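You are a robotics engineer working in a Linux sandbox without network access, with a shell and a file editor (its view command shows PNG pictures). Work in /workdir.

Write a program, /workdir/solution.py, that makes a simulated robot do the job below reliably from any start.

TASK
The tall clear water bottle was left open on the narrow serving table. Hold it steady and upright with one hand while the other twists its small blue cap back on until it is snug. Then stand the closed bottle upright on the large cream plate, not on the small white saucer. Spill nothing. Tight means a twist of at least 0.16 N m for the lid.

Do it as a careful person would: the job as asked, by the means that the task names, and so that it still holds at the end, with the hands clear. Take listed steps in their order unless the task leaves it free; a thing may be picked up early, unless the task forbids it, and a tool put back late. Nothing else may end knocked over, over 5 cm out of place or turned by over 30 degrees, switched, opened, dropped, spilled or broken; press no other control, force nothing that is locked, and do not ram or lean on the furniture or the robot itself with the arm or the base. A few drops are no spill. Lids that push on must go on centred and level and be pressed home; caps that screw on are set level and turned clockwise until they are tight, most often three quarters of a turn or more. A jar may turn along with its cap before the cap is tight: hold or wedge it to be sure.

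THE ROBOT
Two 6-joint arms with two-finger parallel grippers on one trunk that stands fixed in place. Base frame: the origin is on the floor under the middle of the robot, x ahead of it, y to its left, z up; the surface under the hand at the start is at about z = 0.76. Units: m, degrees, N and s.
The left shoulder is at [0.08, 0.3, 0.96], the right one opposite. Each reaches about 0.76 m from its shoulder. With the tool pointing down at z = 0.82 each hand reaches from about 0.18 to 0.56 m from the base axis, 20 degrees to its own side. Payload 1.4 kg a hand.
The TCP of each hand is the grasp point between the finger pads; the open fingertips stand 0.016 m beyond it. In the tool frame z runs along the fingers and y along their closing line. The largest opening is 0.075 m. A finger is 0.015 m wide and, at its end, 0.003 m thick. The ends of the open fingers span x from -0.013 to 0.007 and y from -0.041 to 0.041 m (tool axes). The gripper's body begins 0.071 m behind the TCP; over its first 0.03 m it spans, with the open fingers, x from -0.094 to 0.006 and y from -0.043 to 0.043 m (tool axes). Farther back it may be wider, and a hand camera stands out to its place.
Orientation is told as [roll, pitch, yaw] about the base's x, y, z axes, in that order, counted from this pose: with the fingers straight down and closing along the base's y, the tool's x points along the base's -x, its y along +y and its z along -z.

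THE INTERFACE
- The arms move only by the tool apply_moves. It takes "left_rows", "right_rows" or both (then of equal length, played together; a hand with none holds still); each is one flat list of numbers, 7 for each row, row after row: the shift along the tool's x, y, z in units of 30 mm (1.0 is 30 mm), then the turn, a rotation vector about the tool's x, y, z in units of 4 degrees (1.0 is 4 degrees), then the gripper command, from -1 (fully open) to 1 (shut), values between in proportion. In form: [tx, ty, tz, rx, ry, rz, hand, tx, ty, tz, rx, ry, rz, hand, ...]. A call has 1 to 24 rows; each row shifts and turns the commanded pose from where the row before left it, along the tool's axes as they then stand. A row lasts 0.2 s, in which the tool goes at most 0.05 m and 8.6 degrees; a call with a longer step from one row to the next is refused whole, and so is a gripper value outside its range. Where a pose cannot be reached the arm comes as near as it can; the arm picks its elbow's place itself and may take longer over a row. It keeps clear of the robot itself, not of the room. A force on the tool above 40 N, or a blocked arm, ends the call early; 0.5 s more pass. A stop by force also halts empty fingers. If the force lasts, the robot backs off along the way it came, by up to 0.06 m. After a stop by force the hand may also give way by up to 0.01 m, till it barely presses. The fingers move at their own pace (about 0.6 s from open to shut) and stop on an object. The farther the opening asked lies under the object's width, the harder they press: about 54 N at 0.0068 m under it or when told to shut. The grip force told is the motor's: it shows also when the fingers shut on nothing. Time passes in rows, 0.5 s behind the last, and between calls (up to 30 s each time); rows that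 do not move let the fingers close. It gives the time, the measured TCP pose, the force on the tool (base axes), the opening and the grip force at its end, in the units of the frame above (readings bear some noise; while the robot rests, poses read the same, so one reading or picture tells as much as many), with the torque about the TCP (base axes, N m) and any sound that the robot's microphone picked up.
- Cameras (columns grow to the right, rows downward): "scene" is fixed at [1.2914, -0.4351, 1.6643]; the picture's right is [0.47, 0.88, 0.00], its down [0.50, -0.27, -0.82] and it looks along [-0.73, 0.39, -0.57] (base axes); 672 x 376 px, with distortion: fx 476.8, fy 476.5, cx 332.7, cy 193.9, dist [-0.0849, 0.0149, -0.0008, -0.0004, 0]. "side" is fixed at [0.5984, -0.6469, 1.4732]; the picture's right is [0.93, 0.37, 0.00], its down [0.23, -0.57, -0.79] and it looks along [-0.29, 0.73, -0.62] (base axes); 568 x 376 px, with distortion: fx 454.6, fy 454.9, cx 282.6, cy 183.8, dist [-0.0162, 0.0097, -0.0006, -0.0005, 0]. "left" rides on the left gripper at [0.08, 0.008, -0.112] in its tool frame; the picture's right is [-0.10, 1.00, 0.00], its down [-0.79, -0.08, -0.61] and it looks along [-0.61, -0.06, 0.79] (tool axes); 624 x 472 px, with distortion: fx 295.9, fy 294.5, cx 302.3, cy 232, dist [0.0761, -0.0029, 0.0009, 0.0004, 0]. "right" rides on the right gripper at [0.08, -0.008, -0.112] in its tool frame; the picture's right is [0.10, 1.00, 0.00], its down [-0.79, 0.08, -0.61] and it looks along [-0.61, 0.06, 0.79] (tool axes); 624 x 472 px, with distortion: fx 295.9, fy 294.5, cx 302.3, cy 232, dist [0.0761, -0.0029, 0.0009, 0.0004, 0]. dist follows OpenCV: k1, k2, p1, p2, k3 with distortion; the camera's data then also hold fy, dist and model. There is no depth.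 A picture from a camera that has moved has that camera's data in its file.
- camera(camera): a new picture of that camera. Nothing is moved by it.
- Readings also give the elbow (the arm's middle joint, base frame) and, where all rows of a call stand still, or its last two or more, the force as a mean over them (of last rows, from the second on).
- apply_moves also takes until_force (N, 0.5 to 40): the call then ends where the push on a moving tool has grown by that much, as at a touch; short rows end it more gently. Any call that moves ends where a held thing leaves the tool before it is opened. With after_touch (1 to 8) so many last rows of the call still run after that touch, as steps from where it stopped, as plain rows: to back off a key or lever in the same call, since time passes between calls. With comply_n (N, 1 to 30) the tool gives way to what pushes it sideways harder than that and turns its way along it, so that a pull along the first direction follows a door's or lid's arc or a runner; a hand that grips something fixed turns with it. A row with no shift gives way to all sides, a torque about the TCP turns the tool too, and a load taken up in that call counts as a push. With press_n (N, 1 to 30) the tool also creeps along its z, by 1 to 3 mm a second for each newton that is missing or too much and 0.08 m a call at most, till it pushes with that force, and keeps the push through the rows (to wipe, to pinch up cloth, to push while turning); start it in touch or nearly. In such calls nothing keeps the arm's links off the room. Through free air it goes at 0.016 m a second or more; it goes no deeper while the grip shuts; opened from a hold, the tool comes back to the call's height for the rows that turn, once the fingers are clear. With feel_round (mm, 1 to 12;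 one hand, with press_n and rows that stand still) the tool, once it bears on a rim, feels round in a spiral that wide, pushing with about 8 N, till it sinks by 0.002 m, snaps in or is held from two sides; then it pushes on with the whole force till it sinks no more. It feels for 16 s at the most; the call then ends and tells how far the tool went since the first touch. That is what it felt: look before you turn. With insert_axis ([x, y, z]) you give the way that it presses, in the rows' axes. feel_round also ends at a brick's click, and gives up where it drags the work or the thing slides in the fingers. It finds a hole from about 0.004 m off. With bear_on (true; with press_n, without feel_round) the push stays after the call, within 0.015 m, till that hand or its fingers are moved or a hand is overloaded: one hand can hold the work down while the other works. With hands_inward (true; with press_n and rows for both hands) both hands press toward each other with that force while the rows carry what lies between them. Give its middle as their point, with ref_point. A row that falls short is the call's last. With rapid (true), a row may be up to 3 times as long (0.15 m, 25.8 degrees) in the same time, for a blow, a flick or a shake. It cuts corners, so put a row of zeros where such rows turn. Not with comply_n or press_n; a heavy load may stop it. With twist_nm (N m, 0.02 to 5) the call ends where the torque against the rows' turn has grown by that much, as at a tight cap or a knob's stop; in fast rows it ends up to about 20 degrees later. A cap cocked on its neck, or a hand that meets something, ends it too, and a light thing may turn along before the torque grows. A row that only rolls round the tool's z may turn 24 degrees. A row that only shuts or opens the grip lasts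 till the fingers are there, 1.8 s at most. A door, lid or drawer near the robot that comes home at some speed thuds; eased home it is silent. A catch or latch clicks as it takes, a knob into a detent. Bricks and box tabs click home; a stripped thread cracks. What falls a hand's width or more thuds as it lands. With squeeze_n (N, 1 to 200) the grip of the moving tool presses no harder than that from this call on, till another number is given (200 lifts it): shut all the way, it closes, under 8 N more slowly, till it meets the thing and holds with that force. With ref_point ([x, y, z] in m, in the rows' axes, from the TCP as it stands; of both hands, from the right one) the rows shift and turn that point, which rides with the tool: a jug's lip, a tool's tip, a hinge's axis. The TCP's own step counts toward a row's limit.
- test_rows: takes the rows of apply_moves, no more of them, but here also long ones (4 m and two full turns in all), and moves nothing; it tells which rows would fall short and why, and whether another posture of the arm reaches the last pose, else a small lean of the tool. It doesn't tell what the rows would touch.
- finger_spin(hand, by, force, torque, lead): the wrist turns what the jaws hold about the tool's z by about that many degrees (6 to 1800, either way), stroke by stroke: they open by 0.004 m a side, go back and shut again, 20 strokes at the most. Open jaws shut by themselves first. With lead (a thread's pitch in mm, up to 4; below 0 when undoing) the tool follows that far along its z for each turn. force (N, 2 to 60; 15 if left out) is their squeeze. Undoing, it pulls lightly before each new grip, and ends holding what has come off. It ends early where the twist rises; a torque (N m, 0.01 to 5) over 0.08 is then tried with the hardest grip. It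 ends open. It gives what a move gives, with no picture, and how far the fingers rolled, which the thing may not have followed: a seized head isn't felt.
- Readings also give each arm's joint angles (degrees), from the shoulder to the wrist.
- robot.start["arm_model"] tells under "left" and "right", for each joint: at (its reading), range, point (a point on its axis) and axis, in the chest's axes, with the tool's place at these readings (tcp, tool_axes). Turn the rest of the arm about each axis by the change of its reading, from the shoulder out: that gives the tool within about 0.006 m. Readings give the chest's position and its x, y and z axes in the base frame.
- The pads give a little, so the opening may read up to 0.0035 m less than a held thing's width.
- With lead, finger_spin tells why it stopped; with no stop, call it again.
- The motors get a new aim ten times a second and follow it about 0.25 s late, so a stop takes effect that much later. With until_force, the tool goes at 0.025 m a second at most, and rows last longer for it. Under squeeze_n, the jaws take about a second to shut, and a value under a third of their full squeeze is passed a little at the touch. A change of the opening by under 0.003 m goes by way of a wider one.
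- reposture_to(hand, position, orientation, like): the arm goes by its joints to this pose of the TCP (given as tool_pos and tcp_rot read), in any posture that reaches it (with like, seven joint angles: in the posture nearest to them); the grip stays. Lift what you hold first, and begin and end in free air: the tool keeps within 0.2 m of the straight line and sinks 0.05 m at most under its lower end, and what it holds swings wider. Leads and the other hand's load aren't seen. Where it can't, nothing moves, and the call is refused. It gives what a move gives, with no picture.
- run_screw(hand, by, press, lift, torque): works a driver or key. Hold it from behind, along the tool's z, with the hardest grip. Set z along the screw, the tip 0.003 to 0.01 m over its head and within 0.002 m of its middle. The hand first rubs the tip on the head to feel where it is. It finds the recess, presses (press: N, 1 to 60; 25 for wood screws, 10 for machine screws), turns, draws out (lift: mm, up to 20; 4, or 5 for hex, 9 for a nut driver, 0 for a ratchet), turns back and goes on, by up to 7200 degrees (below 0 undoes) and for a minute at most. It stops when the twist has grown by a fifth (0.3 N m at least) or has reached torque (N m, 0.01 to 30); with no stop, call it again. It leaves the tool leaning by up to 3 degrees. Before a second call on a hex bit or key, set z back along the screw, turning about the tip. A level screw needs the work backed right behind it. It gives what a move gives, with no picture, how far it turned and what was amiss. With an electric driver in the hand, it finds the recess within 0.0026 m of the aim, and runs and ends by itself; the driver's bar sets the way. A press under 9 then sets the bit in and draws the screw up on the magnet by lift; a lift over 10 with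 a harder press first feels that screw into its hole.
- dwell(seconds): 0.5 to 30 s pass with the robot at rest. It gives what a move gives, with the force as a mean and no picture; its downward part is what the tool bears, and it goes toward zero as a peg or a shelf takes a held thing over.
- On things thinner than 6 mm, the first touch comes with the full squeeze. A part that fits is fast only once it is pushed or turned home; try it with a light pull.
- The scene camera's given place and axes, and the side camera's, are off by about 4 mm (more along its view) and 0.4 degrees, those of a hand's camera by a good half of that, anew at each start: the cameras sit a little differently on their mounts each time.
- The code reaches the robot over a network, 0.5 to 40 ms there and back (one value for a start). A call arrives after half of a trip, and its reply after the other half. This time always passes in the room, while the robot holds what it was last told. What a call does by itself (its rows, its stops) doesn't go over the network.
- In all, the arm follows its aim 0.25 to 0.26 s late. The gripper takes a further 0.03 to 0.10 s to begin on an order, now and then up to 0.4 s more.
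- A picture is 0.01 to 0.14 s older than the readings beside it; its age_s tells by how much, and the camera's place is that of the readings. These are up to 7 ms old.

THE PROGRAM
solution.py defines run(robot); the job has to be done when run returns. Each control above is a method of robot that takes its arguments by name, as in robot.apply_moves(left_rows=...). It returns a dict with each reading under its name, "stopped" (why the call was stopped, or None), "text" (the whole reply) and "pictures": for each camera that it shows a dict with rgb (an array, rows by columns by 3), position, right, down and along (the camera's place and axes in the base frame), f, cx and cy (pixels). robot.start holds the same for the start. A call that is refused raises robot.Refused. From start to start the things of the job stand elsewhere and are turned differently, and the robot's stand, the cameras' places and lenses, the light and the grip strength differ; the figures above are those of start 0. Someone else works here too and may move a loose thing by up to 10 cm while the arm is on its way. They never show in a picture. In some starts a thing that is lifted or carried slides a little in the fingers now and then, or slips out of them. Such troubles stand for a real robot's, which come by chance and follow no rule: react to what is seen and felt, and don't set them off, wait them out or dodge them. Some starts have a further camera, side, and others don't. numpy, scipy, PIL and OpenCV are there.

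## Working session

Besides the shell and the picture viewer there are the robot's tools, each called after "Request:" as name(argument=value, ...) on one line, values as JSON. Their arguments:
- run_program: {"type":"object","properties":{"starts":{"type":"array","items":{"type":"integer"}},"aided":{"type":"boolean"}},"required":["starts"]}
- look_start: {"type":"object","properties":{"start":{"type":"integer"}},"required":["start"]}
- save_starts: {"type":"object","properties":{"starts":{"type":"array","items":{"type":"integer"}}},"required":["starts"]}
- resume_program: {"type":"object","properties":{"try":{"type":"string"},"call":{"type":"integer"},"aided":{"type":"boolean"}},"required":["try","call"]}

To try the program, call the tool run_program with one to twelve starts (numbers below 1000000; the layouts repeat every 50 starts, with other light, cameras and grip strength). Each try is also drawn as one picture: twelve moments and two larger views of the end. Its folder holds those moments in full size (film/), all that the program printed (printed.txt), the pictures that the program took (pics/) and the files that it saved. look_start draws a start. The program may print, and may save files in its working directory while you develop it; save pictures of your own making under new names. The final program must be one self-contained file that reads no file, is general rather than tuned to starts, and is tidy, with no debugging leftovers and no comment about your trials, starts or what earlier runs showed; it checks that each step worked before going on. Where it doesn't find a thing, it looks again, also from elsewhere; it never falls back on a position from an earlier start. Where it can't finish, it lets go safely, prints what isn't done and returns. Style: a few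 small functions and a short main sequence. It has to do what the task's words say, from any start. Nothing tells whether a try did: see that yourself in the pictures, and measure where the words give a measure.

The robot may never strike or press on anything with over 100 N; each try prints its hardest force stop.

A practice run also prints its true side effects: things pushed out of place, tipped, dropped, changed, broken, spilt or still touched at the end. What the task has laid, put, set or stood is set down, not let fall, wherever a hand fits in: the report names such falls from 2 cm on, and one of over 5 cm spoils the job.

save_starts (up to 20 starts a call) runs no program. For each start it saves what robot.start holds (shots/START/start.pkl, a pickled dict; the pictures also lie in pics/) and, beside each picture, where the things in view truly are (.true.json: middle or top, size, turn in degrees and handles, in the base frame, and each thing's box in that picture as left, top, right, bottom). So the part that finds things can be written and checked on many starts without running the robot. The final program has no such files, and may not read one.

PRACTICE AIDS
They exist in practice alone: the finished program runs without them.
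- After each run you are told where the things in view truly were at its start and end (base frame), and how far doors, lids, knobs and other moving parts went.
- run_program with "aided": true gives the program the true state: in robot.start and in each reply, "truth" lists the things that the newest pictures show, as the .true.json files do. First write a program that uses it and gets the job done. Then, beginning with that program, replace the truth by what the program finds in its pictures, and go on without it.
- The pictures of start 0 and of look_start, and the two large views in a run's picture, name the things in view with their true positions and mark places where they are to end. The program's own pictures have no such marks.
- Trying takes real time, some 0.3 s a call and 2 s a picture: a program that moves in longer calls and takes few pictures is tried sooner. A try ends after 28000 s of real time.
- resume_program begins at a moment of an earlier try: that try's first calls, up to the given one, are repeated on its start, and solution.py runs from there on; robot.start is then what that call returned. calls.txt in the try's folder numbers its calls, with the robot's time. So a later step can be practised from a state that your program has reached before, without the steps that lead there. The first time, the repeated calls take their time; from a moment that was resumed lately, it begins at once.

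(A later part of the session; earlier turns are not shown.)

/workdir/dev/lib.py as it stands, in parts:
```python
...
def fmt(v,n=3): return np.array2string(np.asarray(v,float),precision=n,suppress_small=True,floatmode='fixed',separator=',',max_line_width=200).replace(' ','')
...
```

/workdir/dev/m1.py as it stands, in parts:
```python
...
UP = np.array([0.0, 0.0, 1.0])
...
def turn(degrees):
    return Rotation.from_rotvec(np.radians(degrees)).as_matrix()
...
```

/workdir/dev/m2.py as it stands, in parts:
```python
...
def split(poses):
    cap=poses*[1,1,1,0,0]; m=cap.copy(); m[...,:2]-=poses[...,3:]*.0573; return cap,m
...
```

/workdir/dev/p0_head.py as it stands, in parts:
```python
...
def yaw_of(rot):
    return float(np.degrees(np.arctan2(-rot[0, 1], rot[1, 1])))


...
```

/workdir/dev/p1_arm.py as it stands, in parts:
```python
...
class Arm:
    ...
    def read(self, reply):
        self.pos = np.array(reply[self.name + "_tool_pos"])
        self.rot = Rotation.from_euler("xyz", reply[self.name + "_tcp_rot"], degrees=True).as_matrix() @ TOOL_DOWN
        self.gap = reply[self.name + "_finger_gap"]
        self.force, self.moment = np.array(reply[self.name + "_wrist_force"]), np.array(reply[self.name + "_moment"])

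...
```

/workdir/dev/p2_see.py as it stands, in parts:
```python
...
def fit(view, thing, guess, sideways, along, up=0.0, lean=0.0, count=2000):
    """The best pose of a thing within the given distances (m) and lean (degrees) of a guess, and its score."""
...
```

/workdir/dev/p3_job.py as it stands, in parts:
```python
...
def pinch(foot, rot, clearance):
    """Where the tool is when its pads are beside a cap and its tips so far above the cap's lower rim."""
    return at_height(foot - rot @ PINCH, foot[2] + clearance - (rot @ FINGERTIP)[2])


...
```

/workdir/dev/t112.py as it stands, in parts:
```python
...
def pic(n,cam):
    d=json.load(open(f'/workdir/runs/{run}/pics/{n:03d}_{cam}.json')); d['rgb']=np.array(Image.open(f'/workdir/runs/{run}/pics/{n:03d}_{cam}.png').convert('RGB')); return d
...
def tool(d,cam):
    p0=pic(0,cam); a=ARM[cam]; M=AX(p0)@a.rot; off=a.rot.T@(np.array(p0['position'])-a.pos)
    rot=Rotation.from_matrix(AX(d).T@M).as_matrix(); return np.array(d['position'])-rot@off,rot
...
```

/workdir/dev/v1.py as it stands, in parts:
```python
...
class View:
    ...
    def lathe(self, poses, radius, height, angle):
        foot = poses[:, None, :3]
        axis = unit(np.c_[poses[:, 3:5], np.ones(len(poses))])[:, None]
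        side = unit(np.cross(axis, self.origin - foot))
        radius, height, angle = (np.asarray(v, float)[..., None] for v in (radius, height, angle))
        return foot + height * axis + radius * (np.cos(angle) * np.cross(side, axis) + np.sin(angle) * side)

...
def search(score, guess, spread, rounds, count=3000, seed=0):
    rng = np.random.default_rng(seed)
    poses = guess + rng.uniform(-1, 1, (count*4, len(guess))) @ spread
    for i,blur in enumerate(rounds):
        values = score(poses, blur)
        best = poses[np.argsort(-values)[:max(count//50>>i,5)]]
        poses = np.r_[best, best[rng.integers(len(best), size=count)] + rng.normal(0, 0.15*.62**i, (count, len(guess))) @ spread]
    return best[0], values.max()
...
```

View /workdir/dev/o.png

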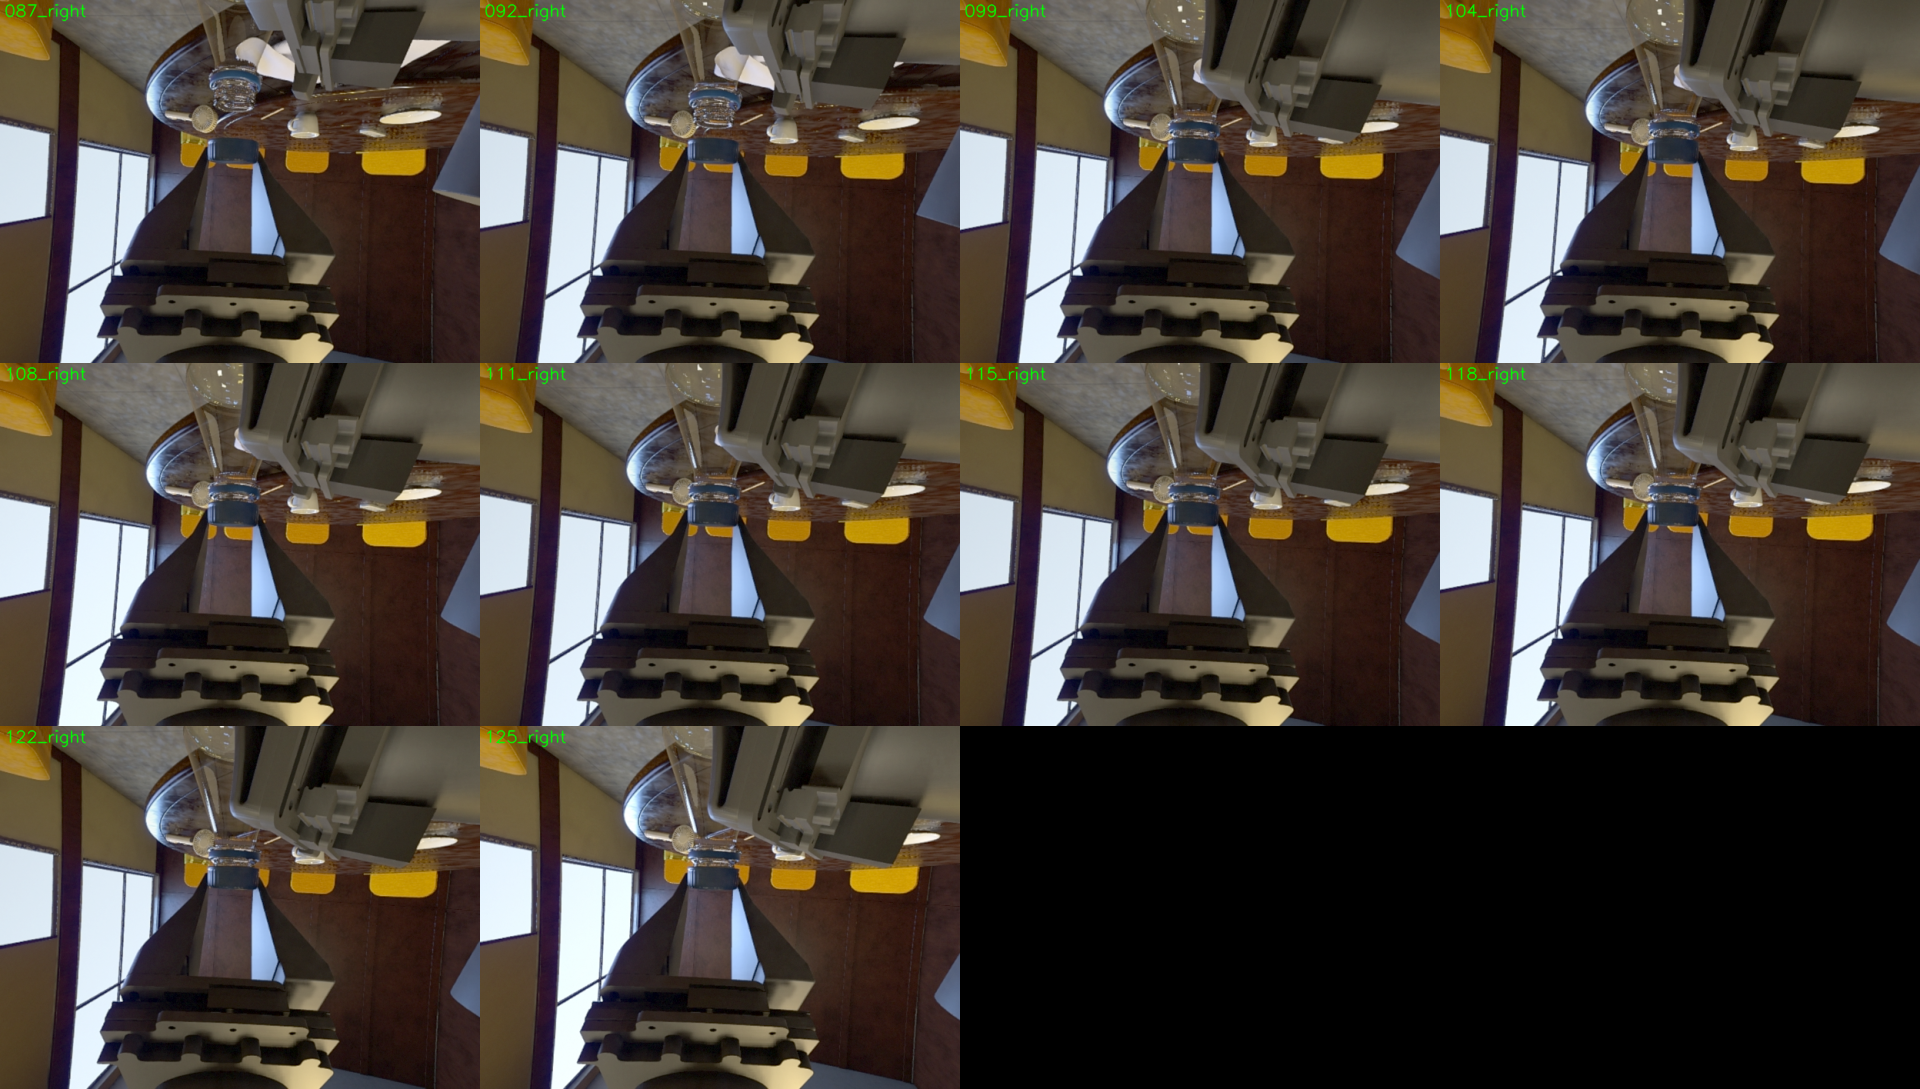

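```bash
cd /workdir/dev; cat p2_see.py; cat x_short.py; cat t112.py; cat t58.py
```

```text
# ---------------------------------------------------------------- seeing
# A pose is (x, y, z, lean_x, lean_y): the foot of a round thing and the slant of its axis.
# Pixels and picture directions are complex numbers, column + 1j * row.

class View:
    """A picture, with the means to score how well the outlines of round things lie on its edges."""

    def __init__(self, picture, doubt=0.025):
        self.lens, self.doubt = picture, doubt
        self.origin = np.array(picture["position"], float)
        self.axes = np.array([picture[key] for key in ("right", "down", "along")], float)
        rgb = picture["rgb"].astype(np.float32)
        log, root = np.log(rgb + 15), np.sqrt(rgb + 5) / 3
        self.layers = {"light": log.mean(2), "blue": log[..., 2] - log[..., 0], "tint": root[..., 2] - root[..., 0]}
        self.mask = np.ones(rgb.shape[:2], np.float32)

    def ignore(self, points, radius):
        """Disregard the edges that are seen on balls round these points."""
        for point, pixel in zip(points, self.lathe(points @ np.eye(3, 5), 0, 0, [0])[:, 0]):
            size = radius * self.lens["f"] / np.linalg.norm(point - self.origin)
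            cv2.circle(self.mask, (int(pixel.real), int(pixel.imag)), int(size), 0, -1)

    def table_poses(self):
        """Upright poses on the table within the arms' range, about three pixels apart."""
        lens = self.lens
        rows, columns = np.mgrid[0:lens["rgb"].shape[0]:3, 0:lens["rgb"].shape[1]:3].reshape(2, -1)
        rays = np.c_[(columns - lens["cx"]) / lens["f"], (rows - lens["cy"]) / lens["fy"], np.ones(len(rows))] @ self.axes
        rays = rays[rays[:, 2] < -0.1]
        feet = self.origin + rays * (TABLE - self.origin[2]) / rays[:, 2:]
        feet = feet[(feet[:, 0] > -0.1) & (np.hypot(feet[:, 0], abs(feet[:, 1]) - 0.3) < 0.85)][:30000]
        return np.c_[feet, np.zeros((len(feet), 2))]

    def lathe(self, poses, radius, height, angle):
        """Pixels of points on round things; angle 0 faces the camera and rising angles run anticlockwise."""
        foot, axis = poses[:, :3] - self.origin, axis_of(poses)
        side = unit(np.cross(foot, axis))
        frame = np.float32(np.stack([foot, axis, np.cross(side, axis), side]) @ self.axes.T).transpose(0, 2, 1)[..., None]
        radius, height, angle = np.float32(radius), np.float32(height), np.float32(np.radians(angle))
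        x, y, depth = frame[0] + height * frame[1] + radius * np.cos(angle) * frame[2] + radius * np.sin(angle) * frame[3]
        x, y, lens = x / np.maximum(depth, 1e-3), y / np.maximum(depth, 1e-3), self.lens
        square = np.minimum(x * x + y * y, 2)
        bend = 1 + square * (float(lens["dist"][0]) + square * float(lens["dist"][1]))
        return x * bend * float(lens["f"]) + float(lens["cx"]) + 1j * (y * bend * float(lens["fy"]) + float(lens["cy"]))

    def flanks(self, poses, low, high, count=6):
        """Pixels of the two silhouette lines of a cone, given by (radius, height) at its ends."""
        radius, height = np.linspace(low, high, count).T
        away = self.origin - poses[:, None, :3]
        taper = (high[0] - low[0]) / (high[1] - low[1])
        cosine = (radius + taper * (away[..., 2] - height)) / np.hypot(away[..., 0], away[..., 1])
        angle = np.degrees(np.arccos(np.clip(cosine, -0.9, 0.9)))
        return self.lathe(poses, radius, height, angle), self.lathe(poses, radius, height, -angle)[:, ::-1]

    def mean(self, pixels, layer):
        return sample(self.layers[layer], pixels).mean(1)

    @lru_cache(16)
    def edges(self, layer, blur, power, faint):
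        image = cv2.GaussianBlur(self.layers[layer], (0, 0), 0.8)
        slope = (cv2.Sobel(image, -1, 1, 0) + 1j * cv2.Sobel(image, -1, 0, 1)) / 8
        field = self.mask * (slope / np.hypot(abs(slope), faint)) ** power
        return cv2.GaussianBlur(np.dstack([field.real, field.imag]), (0, 0), blur)

    def match(self, curves, layer, blur, signed=True, faint=0.04):
        """-1..1 for each curve: how far the layer has an edge along it (if signed: rising to its left)."""
        power, step = 1 if signed else 2, np.diff(curves)
        field = sample(self.edges(layer, blur, power, faint), curves[:, 1:] - step / 2)
        normal = (-1j * step / (abs(step) + 1e-9)) ** power
        return (field[..., 0] * normal.real + field[..., 1] * normal.imag).mean(1)


def sample(image, pixels):
    return cv2.remap(image, np.float32(pixels.real), np.float32(pixels.imag), cv2.INTER_LINEAR)


def axis_of(pose):
    return unit(np.concatenate([pose[..., 3:5], np.ones_like(pose[..., :1])], -1))


NEAR_ARC, LABEL_TOP = np.linspace(-65, 65, 8), 0.108
BODY = [((0.0304, 0.01), (0.0304, 0.058)), ((0.0315, 0.062), (0.0315, 0.13)), ((0.029, 0.14), (0.014, 0.18))]


def bottle_outline(view, poses, blur, weights):
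    return sum(weight / 2 * view.match(line, "light", blur, signed=False)
               for weight, cone in zip(weights, BODY) for line in view.flanks(poses, *cone))


def bottle_from_afar(view, poses, blur):
    """The bottle's outline, with a pale label that has a blue lower border."""
    low, high = (view.lathe(poses, 0.0315, height, NEAR_ARC) for height in (0.059, 0.1085))
    sides = sum(view.match(line, "light", blur) for line in view.flanks(poses, (0.0315, 0.07), (0.0315, 0.108), 4))
    label = sides - view.match(high, "light", blur) + view.match(low, "blue", blur)
    below, pale, above = (view.mean(view.lathe(poses, radius, height, NEAR_ARC[2:6]), "light")
                          for radius, height in ((0.03, 0.035), (0.0315, 0.092), (0.022, 0.16)))
    contrast = np.clip(0.7 + 2 * (pale - np.minimum(below, above)), 0.7, 1)
    return (bottle_outline(view, poses, blur, (0.2, 0.2, 0.2)) + 0.1 * label) * contrast


def bottle_close(view, poses, blur):
    """The bottle's outline and its label: a blue border, low at the back and high in front, and a blue line on top."""
    def border(height, blur):
        arc = view.lathe(poses, 0.0315, height, NEAR_ARC)
        return view.match(arc, "light", blur) - view.match(arc, "blue", blur)

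    foot, top = (view.match(view.lathe(poses, 0.0315, height, NEAR_ARC), "blue", blur) for height in (0.061, 0.1095))
    inner = np.minimum(0.8 * border(0.064, blur).clip(0) + 1.2 * border(0.0775, max(blur, 2)).clip(0), 1.6)
    label = 0.135 * foot + 0.07 * inner - 0.14 * border(LABEL_TOP, blur) - 0.1 * top
    return bottle_outline(view, poses, blur, (0.1, 0.2, 0.25)) + label


def bottle_held(view, poses, blur):
    """The same; the pose is that of the label's top."""
    return bottle_close(view, poses - LABEL_TOP * axis_of(poses) @ np.eye(3, 5), blur)


def cap_lying(view, poses, blur):
    """A blue disc: the near half of its lower rim, its sides and the far half of its upper rim."""
    angle = np.interp(range(25), [0, 8, 12, 20, 24], [-90, 90, 90, 270, 270])
    height = np.interp(range(25), [0, 8, 12, 20, 24], [0, 0, 0.013, 0.013, 0])
    outline = view.lathe(poses, 0.0155, height, angle)
    inside = view.mean(view.lathe(poses, 0.008, 0.008, np.arange(0, 360, 60)), "blue")
    return view.match(outline, "blue", blur, faint=0.08) * np.clip(0.7 + inside, 0, 1)


def drum(view, poses, blur, radius, low, high):
    """The near lower rim and the sides of a blue cylinder."""
    angle = np.r_[[-85] * 4, np.linspace(-75, 75, 13), [85] * 4]
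    height = np.interp(range(len(angle)), [0, 3, 17, 20], [high, low, low, high])
    return view.match(view.lathe(poses, radius, height, angle), "tint", blur, faint=0.15)


def cap_held(view, poses, blur):
    return drum(view, poses, blur, 0.0155, 0, 0.009)


def neck_open(view, poses, blur):
    """The blue ring round the bottle's neck; the pose is that of the mouth above it."""
    inner = view.lathe(poses, 0.0144, -0.0123, np.linspace(-100, 100, 17))
    return (drum(view, poses, blur, 0.0157, -0.0159, -0.0123) - view.match(inner, "tint", blur, faint=0.15)) / 2


def neck_capped(view, poses, blur):
    """The ring and the cap above it; the pose is that of the mouth."""
    return drum(view, poses, blur, 0.0157, -0.0159, 0.003)


def cap_side(view, mouth):
    """How blue the picture is where the side of a cap on the neck would be."""
    return view.mean(view.lathe(np.r_[mouth, 0, 0][None], 0.0155, -0.001, NEAR_ARC[2:6]), "blue")[0]


def cap_on_rim(view, poses, blur):
    """The cap level with the mouth. In place of a slant the pose holds the cap's offset from the mouth, 1 mm a degree."""
    cap, offset = poses * [1, 1, 1, 0, 0], np.degrees(poses[:, 3:]) / 1000 @ np.eye(2, 5)
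    return 0.4 * cap_held(view, cap, blur) + 0.6 * neck_open(view, cap - offset, blur)


def plate_lying(view, poses, blur):
    """A pale disc of the large plate's size."""
    return view.match(view.lathe(poses, 0.099, 0.02, np.linspace(0, 360, 33)), "light", blur, faint=0.08)


CLUTTER = {bottle_from_afar: 0.48, cap_lying: 0.66, plate_lying: 0.6}


def fit(view, thing, guess, sideways, along, up=0.0, lean=0.0, count=2000):
    """The best pose of a thing within the given distances (m) and lean (degrees) of a guess, and its score."""
    ahead = unit((guess[:3] - view.origin) * [1, 1, 0])
    across, lean = np.cross(UP, ahead), np.radians(lean)
    spread = np.zeros((5, 5))
    spread[:3, :3], spread[3:, 3:] = [sideways * across, along * ahead, up * UP], lean * np.eye(2)
    random = np.random.default_rng(0)
    steps = random.uniform(-1, 1, (4 * count, 5))
    for stage, blur in enumerate((3, 2, 2, 1, 1, 1, 0.5, 0.5, 0.5)):
        scores = thing(view, guess + steps @ spread, blur)
        best = steps[np.argsort(-scores)[:max(count // 40 >> stage, 4)]]
        shape = np.r_[0.12 * 0.6 ** stage * np.eye(5), (best - best.mean(0)) / np.sqrt(4 * len(best))]
        steps = random.permutation(np.resize(best, (count, 5))) + random.normal(size=(count, len(shape))) @ shape
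        steps = np.r_[best, steps.clip(-1.3, 1.3)]
    return guess + best[0] @ spread, float(scores.max())


@lru_cache(48)
def sightings(view, thing, most=3):
    """The likeliest places of a thing on the table in one view, as (foot, score)."""
    poses, found = view.table_poses(), []
    scores = thing(view, poses, 2) if len(poses) else []
    while len(poses) and len(found) < most:
        peak = poses[np.argmax(scores)]
        size = np.linalg.norm(peak[:3] - view.origin)
        pose, score = fit(view, thing, peak, 0.01 * size, 0.03 * size, 0.4 * view.doubt, 100 * view.doubt, count=200)
        found.append((pose[:3], score))
        others = np.linalg.norm(poses - peak, axis=1) > 0.05
        poses, scores = poses[others], scores[others]
    return found


def locate(views, thing, near=None, hidden=0.0):
    """The place on the table that the views agree on best for a thing of which a share may be hidden, or None."""
    floor = CLUTTER[thing] * (1 - hidden)
    seen = [(foot, (score - floor) ** 2, view) for view in views for foot, score in sightings(view, thing)
            if score > floor and (near is None or apart(foot, near) < 0.17)]
    groups = [[max(close, key=lambda sight: sight[1]) for view in views
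               if (close := [sight for sight in seen if sight[2] is view and apart(sight[0], foot) < 5 * view.doubt])]
              for foot, _, _ in seen]
    best = max(groups, key=lambda group: sum(vote for _, vote, _ in group), default=[])
    if sum(vote for _, vote, _ in best) < 0.03:
        return None
    weights = [vote / view.doubt ** 4 for _, vote, view in best]
    return at_height(np.average([foot for foot, _, _ in best], 0, weights), TABLE)


def fixed_views(robot):
    return [View(robot.camera(camera=name)["pictures"][name], doubt=0.012)
            for name in ("scene", "side") if name in robot.start["pictures"]]

_carry, _short = carry, []
def carry(arm, spot, onto_plate=False):
    _carry(arm, spot, onto_plate)
_set_down = set_down
def set_down(arm, level=TABLE):
    if level > TABLE and not _short:
        _short.append(1); print('forced short placing')
        arm.bear([(arm.goal - 0.025 * heading(yaw_of(arm.goal_rot)), arm.goal_rot)], arm.load)
    _set_down(arm, level)
_hover = hover
def hover(arm, mouth):
    held, aim = _hover(arm, mouth)
    return held, aim - 0.006 * heading(arm.bearing(aim))
from lib import *
exec(compile("".join(l for l in open("/workdir/dev/p3_job.py") if not l.rstrip().endswith("#D")),"p3","exec"))
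import json
from PIL import Image
run,ref=sys.argv[1],sys.argv[2]
C,S=pickle.load(open(f'/workdir/runs/{ref}/calls.pkl','rb'))
class Rb: start=S
ARM={n:Arm(Rb,n) for n in('left','right')}
def pic(n,cam):
    d=json.load(open(f'/workdir/runs/{run}/pics/{n:03d}_{cam}.json')); d['rgb']=np.array(Image.open(f'/workdir/runs/{run}/pics/{n:03d}_{cam}.png').convert('RGB')); return d
AX=lambda d:np.array([d[k] for k in('right','down','along')])
def tool(d,cam):
    p0=pic(0,cam); a=ARM[cam]; M=AX(p0)@a.rot; off=a.rot.T@(np.array(p0['position'])-a.pos)
    rot=Rotation.from_matrix(AX(d).T@M).as_matrix(); return np.array(d['position'])-rot@off,rot
if __name__=='__main__':
  N=sorted(int(f.split('/')[-1].split('_')[0]) for f in glob.glob(f'/workdir/runs/{run}/pics/*_right.png'))
  for first in map(int,sys.argv[3:]):
    i=N.index(first); d=pic(N[i-1],'right'); pos,rot=tool(d,'right')
    pose,sc=fit(View(d),cap_held,np.r_[pos-pinch(np.zeros(3),rot,.004),0,0],.004,.006,.007); held=rot.T@(pose[:3]-pos)
    axes=turn(yaw_of(rot)*UP)[:,:2]; p0=pos; print('round',first,'held',fmt(held*1e3,1),'pos',fmt(pos),'cam elev',fmt((np.array(d['position'])-pose[:3])@turn(yaw_of(rot)*UP)*1e3,0))
    h0=held
    for n in N[i:i+12]:
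        d=pic(n,'right'); pos,rot=tool(d,'right'); cap=pos+rot@held
        pose,sc=fit(View(d),cap_on_rim,np.r_[cap,0,0],.004,.006,.007,9,count=1500); held=rot.T@(pose[:3]-pos)
        print(n,'arm',fmt((pos+rot@h0-p0)@axes*1e3,1),'z',round((pos[2]-p0[2])*1e3,1),'pitch',round(pitch_of(rot),1),'seen',fmt(np.degrees(pose[3:])@axes[:2],1),round(sc,2),'held',fmt(held*1e3,1))
from lib import *
import sys
run=sys.argv[1]; a,b=int(sys.argv[2]),int(sys.argv[3])
C,S=pickle.load(open(f'/workdir/runs/{run}/calls.pkl','rb'))
aim=np.array(S['right_tool_pos']); R=Rotation.from_euler('xyz',S['right_tcp_rot'],degrees=True).as_matrix()@TOOL_DOWN
prev=np.array(S["right_tool_pos"])
for n,who,name,k,r in C:
    rows=np.array(k.get('right_rows',[])).reshape(-1,7)
    d=np.zeros(3)
    for row in rows:
        d=d+R@row[:3]*.03; R=R@turn(row[3:6]*4)
    if a<=n<=b:
        T={t['name']:t for t in r.get('truth') or []}
        print(n,who,len(rows),'cmd',fmt(d*1e3,1),'went',fmt((np.array(r['right_tool_pos'])-prev)*1e3,1),'pos',r['right_tool_pos'],'F',r['right_wrist_force'],'J',r['right_joint angles'],r['stopped'])
    prev=np.array(r['right_tool_pos'])
```

```bash
cd /workdir/dev; cat lib.py; cat > t120.py <<'E'
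import sys
sys.argv=[sys.argv[0],sys.argv[1],sys.argv[1]]+sys.argv[2:]
from t112 import *
out=[]
for n in map(int,sys.argv[3:]):
    d=pic(n,'right'); pos,rot=tool(d,'right'); v=View(d)
    pose,sc=fit(v,cap_held,np.r_[pos-pinch(np.zeros(3),rot,.004),0,0],.004,.006,.007)
    cap=pose[:3]
    pose,sc=fit(v,cap_on_rim,np.r_[cap,0,0],.004,.006,.007,9,count=1500)
    axes=turn(yaw_of(rot)*UP)[:,:2]
    print(n,sc,np.degrees(pose[3:])@axes[:2],'cam',fmt((v.origin-pose[:3])@turn(yaw_of(rot)*UP)*1e3,0))
    c=v.lathe(np.r_[cap,0,0][None],0,0,[0])[0,0]; x0,y0=int(c.real)-60,int(c.imag)-55; K=6
    im=cv2.resize(d['rgb'][y0:y0+100,x0:x0+120],None,fx=K,fy=K,interpolation=cv2.INTER_CUBIC)
    im=(255*(im/255.)**.6).astype(np.uint8)
    t=v.layers['tint'][y0:y0+100,x0:x0+120]; t=cv2.resize(np.clip(128+90*t,0,255).astype(np.uint8),None,fx=K,fy=K,interpolation=cv2.INTER_CUBIC); t=np.dstack([t]*3)
    t2=t.copy()
    P=pose[None]*[1,1,1,0,0]; M=P-np.degrees(pose[None,3:])/1000@np.eye(2,5)
    angle = np.r_[[-85] * 4, np.linspace(-75, 75, 13), [85] * 4]
    for PP,r,lo,hi,col in((P,.0155,0,.009,(0,255,0)),(M,.0157,-.0159,-.0123,(255,0,0))):
        h=np.interp(range(len(angle)), [0, 3, 17, 20], [hi, lo, lo, hi])
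        for p in v.lathe(PP,r,h,angle)[0]: cv2.circle(t2,(int((p.real-x0+.5)*K),int((p.imag-y0+.5)*K)),3,col,-1)
    for p in v.lathe(M, 0.0144, -0.0123, np.linspace(-100, 100, 17))[0]: cv2.circle(t2,(int((p.real-x0+.5)*K),int((p.imag-y0+.5)*K)),3,(255,255,0),-1)
    out.append(np.hstack([im,t2]))
Image.fromarray(np.vstack(out)).save('o.png')
E
python t120.py 106_start11024 92 99
```

```text
import os
os.environ['OMP_NUM_THREADS']=os.environ['OPENBLAS_NUM_THREADS']='1'
import sys,pickle,glob,time; sys.path.insert(0,'/workdir/dev')
for f in ('p0_head','p1_arm','p2_see'): exec(compile(open(f'/workdir/dev/{f}.py').read(),f,'exec'))
from mont import mont
import geo
def fmt(v,n=3): return np.array2string(np.asarray(v,float),precision=n,suppress_small=True,floatmode='fixed',separator=',',max_line_width=200).replace(' ','')
class Rec(View):
    def match(s,c,*a,**k):
        s.curves.append(c); return View.match(s,c,*a,**k)
def curves(view,thing,pose):
    r=Rec(view.lens); r.curves=[]; thing(r,pose[None],1); return r.curves
def draw(view,items,box=None,S=2,gamma=.65,rad=1.5):
    im=cv2.resize(view.lens['rgb'][:,:,::-1].copy(),None,fx=S,fy=S,interpolation=cv2.INTER_CUBIC)
    im=(255*(im/255)**gamma).astype(np.uint8)
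    for cs,col in items:
      for c in cs:
        for z in c.ravel():
            if abs(z)<5000: cv2.circle(im,(int(((z.real+.5)*S-.5)*16),int(((z.imag+.5)*S-.5)*16)),int(rad*16),col,-1,cv2.LINE_AA,4)
    if box is not None:
        P=300*S;im=cv2.copyMakeBorder(im,P,P,P,P,0);b=[int(np.clip(x,-290,900))*S+P for x in box];im=im[b[1]:b[3],b[0]:b[2]]
    return im
def around(view,p,w,h=None):
    z=view.lathe(np.r_[p[:3],0,0][None],0,0,[0])[0,0];h=h or w;return (z.real-w,z.imag-h,z.real+w,z.imag+h)
def log(run): return pickle.load(open(glob.glob(f'/workdir/runs/{run}')[0]+'/log.pkl','rb'))
def runs(pat): return sorted((r.split('/')[-1] for r in glob.glob(f'/workdir/runs/{pat}')),key=lambda r:(r[:3],int(r.split('start')[1])))
NAME={'b':'water bottle','c':'lid','p':'side plate'}
92 0.4251532554626465 [-5.54801971  4.89126221] cam [-137.,-7.,31.]
99 0.566601037979126 [-16.22186139  -3.26055411] cam [-144.,-6.,30.]
```

View /workdir/dev/o.png

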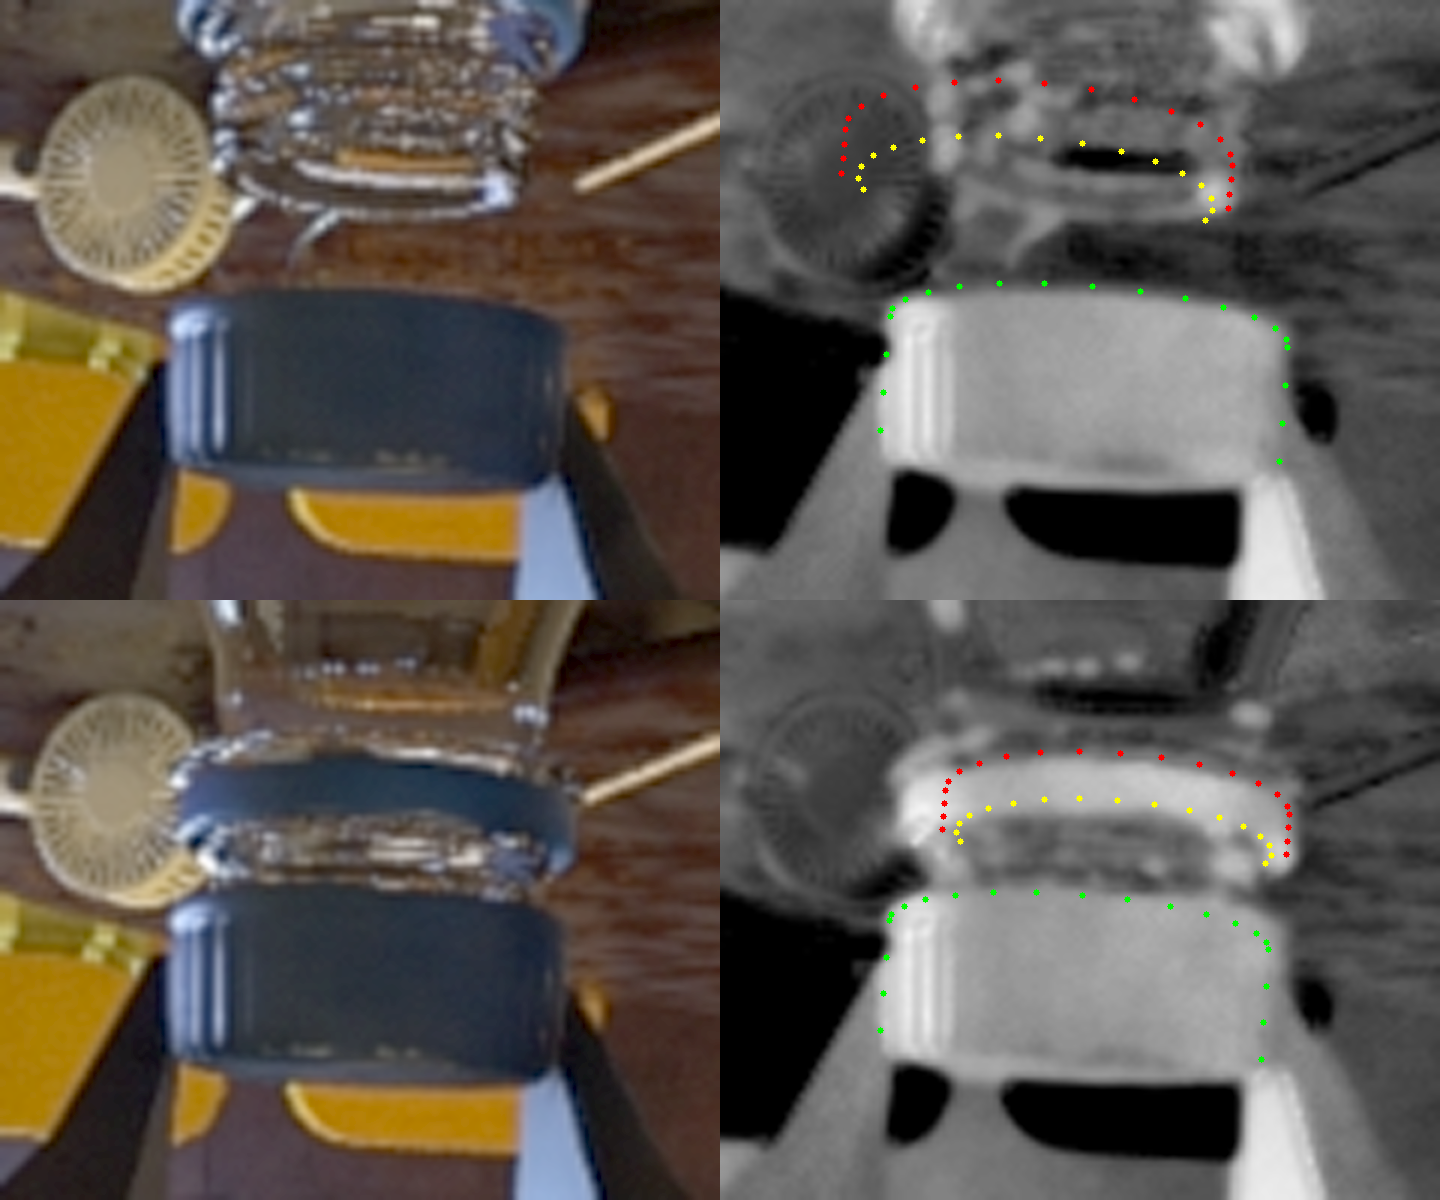

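```bash
cd /workdir/runs; cat > /tmp/a.py <<'E'
import glob,re
n=0;k=0
for f in sorted(glob.glob('/workdir/runs/*/notes.txt')):
    L=open(f).read().split('\n')
    pitch=None; first=True
    for i,l in enumerate(L):
        if 'cap hover' in l: pitch=l.split()[-1]
        if '] neck ' in l: first=True
        if '] rest ' in l and first:
            first=False; n+=1
            m=re.search(r'B\[(-?\d+),(-?\d+),(\d+)\]t\d+ C\[(-?\d+),(-?\d+),(\d+)\]',l)
            if m and int(m[6])-int(m[3])<109:
                k+=1
                print(f.split('/')[-2],'pitch',pitch)
                for x in L[i:i+8]:
                    if 'rest' in x or 'SEATED' in x or 'TROUBLE' in x: print('    ',x[:170])
print(n,k)
E
python /tmp/a.py | tail -90; cat /workdir/dev/dbg.py 2>/dev/null | head -70; cat /workdir/dev/build.sh
```

```text
054_start260 pitch 74
     [103 p26] rest 0.55 off [-6.4,0.5] true [0.0,0.0] moved [-5.6,-3.3,6.3] B[425,-113,867]t0 C[425,-113,973]t0y-55
     [107 p27] rest 0.66 off [6.4,0.4] true [7.6,-0.7] moved [2.7,1.1,-2.9] B[425,-113,866]t0 C[432,-110,980]t2y-55
     [111 p28] rest 0.67 off [0.1,0.4] true [1.8,-0.9] moved [-0.6,0.2,0.3] B[425,-113,866]t0 C[427,-113,980]t1y-55
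     [115 p29] rest 0.68 off [1.1,0.7] true [2.2,-0.1] moved [0.0,-0.5,0.5] B[425,-113,866]t0 C[427,-112,980]t1y-55
     [119 p30] rest 0.66 off [2.0,-1.3] true [3.5,-1.9] moved [1.4,0.5,-1.5] B[425,-113,866]t0 C[429,-113,980]t1y-55
     [123 p30] SEATED after 5 want [-0.2,-0.5] B[425,-113,867]t0 C[425,-113,973]t0y-54
060_start463 pitch 42
     [170 p43] rest 0.46 off [-6.6,6.6] true [0.6,-0.8] moved [-4.6,-6.3,-6.6] B[413,166,867]t0 C[414,166,973]t0y-29
     [173 p44] rest 0.41 off [-10.8,5.3] true [2.8,-0.4] moved [0.0,-0.4,0.2] B[413,163,867]t1 C[415,165,973]t1y-28
     [173 p44] TROUBLE the cap is not seen on the mouth B[413,163,867]t1 C[415,165,973]t1y-28
064_start478 pitch 74
     [141 p46] rest 0.77 off [-4.5,-0.2] true [-1.0,0.2] moved [-2.7,-1.0,3.5] B[460,-203,867]t0 C[459,-203,973]t0y-37
     [146 p47] rest 0.88 off [6.3,1.8] true [5.6,1.7] moved [1.5,0.5,-2.6] B[460,-203,867]t0 C[465,-200,980]t1y-37
     [150 p48] rest 0.88 off [3.0,-0.9] true [1.7,-1.5] moved [0.4,0.3,0.1] B[460,-203,867]t0 C[462,-204,980]t1y-37
     [154 p49] rest 0.87 off [2.4,0.5] true [1.2,0.7] moved [-0.6,0.1,-0.0] B[460,-203,866]t0 C[461,-202,980]t0y-37
     [159 p50] rest 0.89 off [3.3,-0.7] true [2.9,-0.7] moved [-0.3,-0.6,-2.1] B[460,-203,866]t0 C[463,-203,979]t1y-36
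     [162 p51] rest 0.87 off [3.5,0.8] true [3.2,0.2] moved [0.4,0.1,0.4] B[460,-203,866]t0 C[463,-202,979]t2y-36
     [166 p52] rest 0.88 off [2.0,1.3] true [1.2,0.7] moved [-0.1,0.3,-0.2] B[460,-203,866]t0 C[461,-202,979]t2y-36
     [171 p53] rest 0.87 off [2.7,-1.5] true [1.7,-1.5] moved [0.7,0.3,-0.7] B[460,-203,866]t0 C[462,-204,979]t1y-36
070_start6004 pitch 66
     [112 p31] rest 0.75 off [-7.1,-0.3] true [-0.9,0.5] moved [-6.9,-3.7,6.2] B[474,-83,867]t0 C[473,-83,973]t0y-69
     [116 p32] rest 0.85 off [5.5,1.5] true [6.7,-0.2] moved [3.3,2.7,-4.1] B[473,-83,867]t0 C[479,-80,980]t2y-69
     [120 p33] rest 0.84 off [2.2,-0.8] true [2.6,-1.4] moved [0.4,-0.4,0.4] B[473,-83,866]t0 C[476,-83,980]t1y-69
     [124 p34] rest 0.84 off [2.7,0.8] true [2.2,-0.1] moved [-0.3,0.0,0.8] B[474,-83,866]t0 C[476,-82,980]t1y-69
     [128 p34] SEATED after 4 want [-0.5,0.2] B[474,-83,867]t0 C[474,-83,973]t1y-69
070_start6011 pitch 66
     [125 p32] rest 0.79 off [-7.3,-0.6] true [0.0,0.0] moved [-5.3,-2.0,3.9] B[493,-165,867]t0 C[493,-165,973]t0y-59
     [130 p33] rest 0.86 off [5.8,2.2] true [6.0,2.3] moved [2.4,0.7,-2.5] B[493,-165,867]t0 C[498,-161,980]t2y-59
     [133 p34] rest 0.87 off [1.8,0.0] true [1.3,0.6] moved [0.7,0.1,-0.1] B[493,-165,867]t0 C[494,-164,980]t1y-59
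     [138 p35] rest 0.87 off [2.8,0.2] true [3.2,0.0] moved [-0.5,0.2,0.4] B[493,-165,867]t0 C[496,-164,980]t1y-59
     [142 p35] SEATED after 4 want [-0.5,0.0] B[493,-165,867]t0 C[493,-165,973]t0y-59
071_start6012 pitch 74
     [124 p33] rest 0.75 off [-5.9,-0.2] true [0.3,1.0] moved [-3.8,-1.4,4.2] B[467,-189,867]t0 C[467,-188,973]t0y-55
     [128 p34] rest 0.86 off [7.1,1.5] true [7.8,1.9] moved [2.6,1.1,-3.6] B[466,-190,867]t0 C[473,-186,980]t1y-55
     [132 p35] rest 0.87 off [1.3,-0.0] true [1.2,0.7] moved [0.5,-0.4,-0.1] B[466,-190,867]t0 C[467,-189,980]t1y-55
     [136 p36] rest 0.87 off [2.6,0.5] true [3.2,0.1] moved [-0.5,0.1,0.7] B[466,-190,867]t0 C[469,-189,980]t1y-55
     [141 p36] SEATED after 4 want [-0.5,0.0] B[466,-190,867]t0 C[466,-190,973]t0y-56
083_start6121 pitch 54
     [124 p32] rest 0.72 off [-11.6,-1.3] true [-0.9,0.3] moved [-0.1,-0.1,-0.3] B[545,-135,867]t1 C[544,-135,973]t1y-78
     [128 p33] rest 0.79 off [13.2,2.4] true [12.4,5.3] moved [-1.0,-0.1,-0.1] B[542,-139,867]t1 C[552,-130,980]t3y-78
     [133 p34] rest 0.79 off [7.8,0.9] true [5.7,4.4] moved [4.5,1.6,-2.0] B[542,-139,867]t1 C[546,-133,980]t2y-78
     [136 p35] rest 0.77 off [-2.3,-0.4] true [-1.6,1.6] moved [-0.3,-0.3,0.1] B[542,-139,867]t1 C[540,-138,979]t3y-79
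     [139 p36] rest 0.79 off [-0.5,0.4] true [-2.2,2.9] moved [0.5,0.3,0.3] B[542,-139,867]t1 C[539,-137,980]t3y-79
     [144 p37] rest 0.79 off [1.5,0.1] true [1.0,2.8] moved [-0.3,-0.4,-0.0] B[542,-139,867]t1 C[542,-136,980]t3y-79
     [149 p37] SEATED after 6 want [0.8,-0.5] B[542,-139,867]t1 C[541,-137,973]t1y-80
083_start6125 pitch 70
     [121 p33] rest 0.76 off [-6.7,0.0] true [-0.5,1.3] moved [-5.7,-2.4,5.7] B[451,-132,867]t1 C[450,-131,973]t1y-55
     [125 p34] rest 0.86 off [5.5,1.3] true [5.7,2.9] moved [3.5,1.6,-4.0] B[451,-133,867]t1 C[455,-128,980]t2y-55
     [129 p35] rest 0.86 off [1.3,0.2] true [1.7,1.4] moved [-0.2,-0.5,0.0] B[452,-133,867]t1 C[453,-131,980]t2y-55
     [133 p35] SEATED after 3 want [-0.2,-0.2] B[452,-133,867]t1 C[451,-132,973]t1y-55
102_start10004 pitch 62
     [183 p44] rest 0.69 off [-8.9,-0.8] true [0.0,0.0] moved [-6.9,-3.7,5.2] B[489,-96,867]t0 C[489,-96,973]t0y-70
     [186 p45] rest 0.7 off [-10.2,0.9] true [0.4,0.9] moved [-7.5,-1.8,4.5] B[488,-97,867]t0 C[488,-96,973]t0y-70
     [190 p46] rest 0.75 off [11.7,0.1] true [13.8,1.2] moved [7.9,1.8,-4.8] B[489,-97,867]t0 C[501,-90,980]t3y-70
     [193 p47] rest 0.77 off [5.4,0.9] true [6.2,1.5] moved [3.6,1.7,-2.4] B[488,-97,867]t0 C[493,-93,980]t2y-70
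     [197 p47] SEATED after 4 want [0.8,0.0] B[488,-97,867]t0 C[488,-97,973]t0y-70
106_start11024 pitch 42
     [85 p22] rest 0.57 off [-16.2,-3.3] true [0.5,0.8] moved [6.8,3.9,-0.7] B[576,41,867]t1 C[576,42,973]t0y-32
     [89 p23] rest 0.61 off [-16.1,-3.2] true [1.4,0.3] moved [1.7,1.6,-1.2] B[576,41,867]t1 C[577,42,973]t1y-33
     [92 p24] rest 0.63 off [-16.2,-3.3] true [2.5,2.0] moved [0.4,0.0,0.0] B[577,41,867]t1 C[578,44,973]t1y-33
     [95 p25] rest 0.6 off [-16.2,-3.3] true [3.3,1.4] moved [-0.7,-0.6,0.7] B[578,43,867]t2 C[580,46,974]t2y-33
294 10


# ======== development wrapper (not part of the final program)
import pickle, sys, traceback
def fmt(v,n=3): return np.array2string(np.asarray(v,float),precision=n,suppress_small=True,floatmode='fixed',separator=',',max_line_width=200).replace(' ','')
SPY=None
class Spy:
    def __init__(s,robot):
        s.robot=robot; s.start=robot.start; s.Refused=robot.Refused; s.log=[]; s.T={}; s.last=robot.start; s.n=0; s.calls=[]
        s.take(robot.start)
    def take(s,r):
        for t in r.get('truth') or []: s.T[t['name']]=t
    def who(s):
        f=sys._getframe(2);n=[]
        while f and len(n)<8:
            n.append(f.f_code.co_name);f=f.f_back
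        return [x for x in n if x not in('look','play','glide','move','reach','fingers','call','<listcomp>','<genexpr>','<lambda>','fixed_views')][0]
    def __getattr__(s,name):
        def call(*a,**k):
            r=getattr(s.robot,name)(*a,**k); s.take(r); s.n+=1; who=s.who()
            if name=='camera':
                r2=dict(r);r2['reply']={x:y for x,y in s.last.items() if x not in('pictures','arm_model')};r2['T']=dict(s.T);r2['n']=s.n
                s.log.append((who,k['camera'],r2))
            else:
                s.last=r; s.calls.append((s.n,who,name,k,{x:y for x,y in r.items() if x not in('pictures','text')}))
                t=[l for l in r['text'].split('\n') if not l.startswith(('left','right','chest','time','head','stops so','stopped in'))]
                t+=[l[:40] for l in r['text'].split('\n') if 'out of reach' in l]
                if r['stopped'] and 'torque grew' not in r['stopped']: t.append(r['stopped'][:70])
                if t: note('TEXT',who,[x[:60] for x in t],show=True)
            return r
        return call
    def tr(s):
        return ' '.join(f"{k}{mm(s.T[n]['centre'])}t{s.T[n].get('tilt')}"+(f"y{s.T[n].get('yaw'):.0f}" if k=='C' else '') for k,n in(('B','water bottle'),('C','lid')) if n in s.T)
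LOGF=open('notes.txt','w',buffering=1)
def note(*a,show=False):
  for f in [LOGF]+[sys.stdout]*show:
    print(f"[{SPY.n} p{len(SPY.log)-1}]",*[fmt(x) if isinstance(x,np.ndarray) else (round(float(x),2) if isinstance(x,(float,np.floating)) else x) for x in a],file=f)
def truth(name): return np.array(SPY.T.get({'b':'water bottle','c':'lid','p':'side plate'}[name],{'centre':[0,0,0]})['centre'])
def mm(v): return fmt(np.asarray(v)*1e3,0).replace('.','')
def m1(v): return fmt(np.asarray(v)*1e3,1)
real_run=run
def run(robot):
    global SPY
    SPY=Spy(robot)
    try: real_run(SPY)
    except Exception: traceback.print_exc(file=sys.stdout)
    finally:
        pickle.dump(SPY.log,open('log.pkl','wb')); pickle.dump((SPY.calls,{k:v for k,v in robot.start.items() if k!='pictures'}),open('calls.pkl','wb'))
#!/bin/sh
cd /workdir/dev; cat p0_head.py p1_arm.py p2_see.py p3_job.py $1 dbg.py > ../solution.py; python -c "import ast;ast.parse(open('/workdir/solution.py').read())"
```

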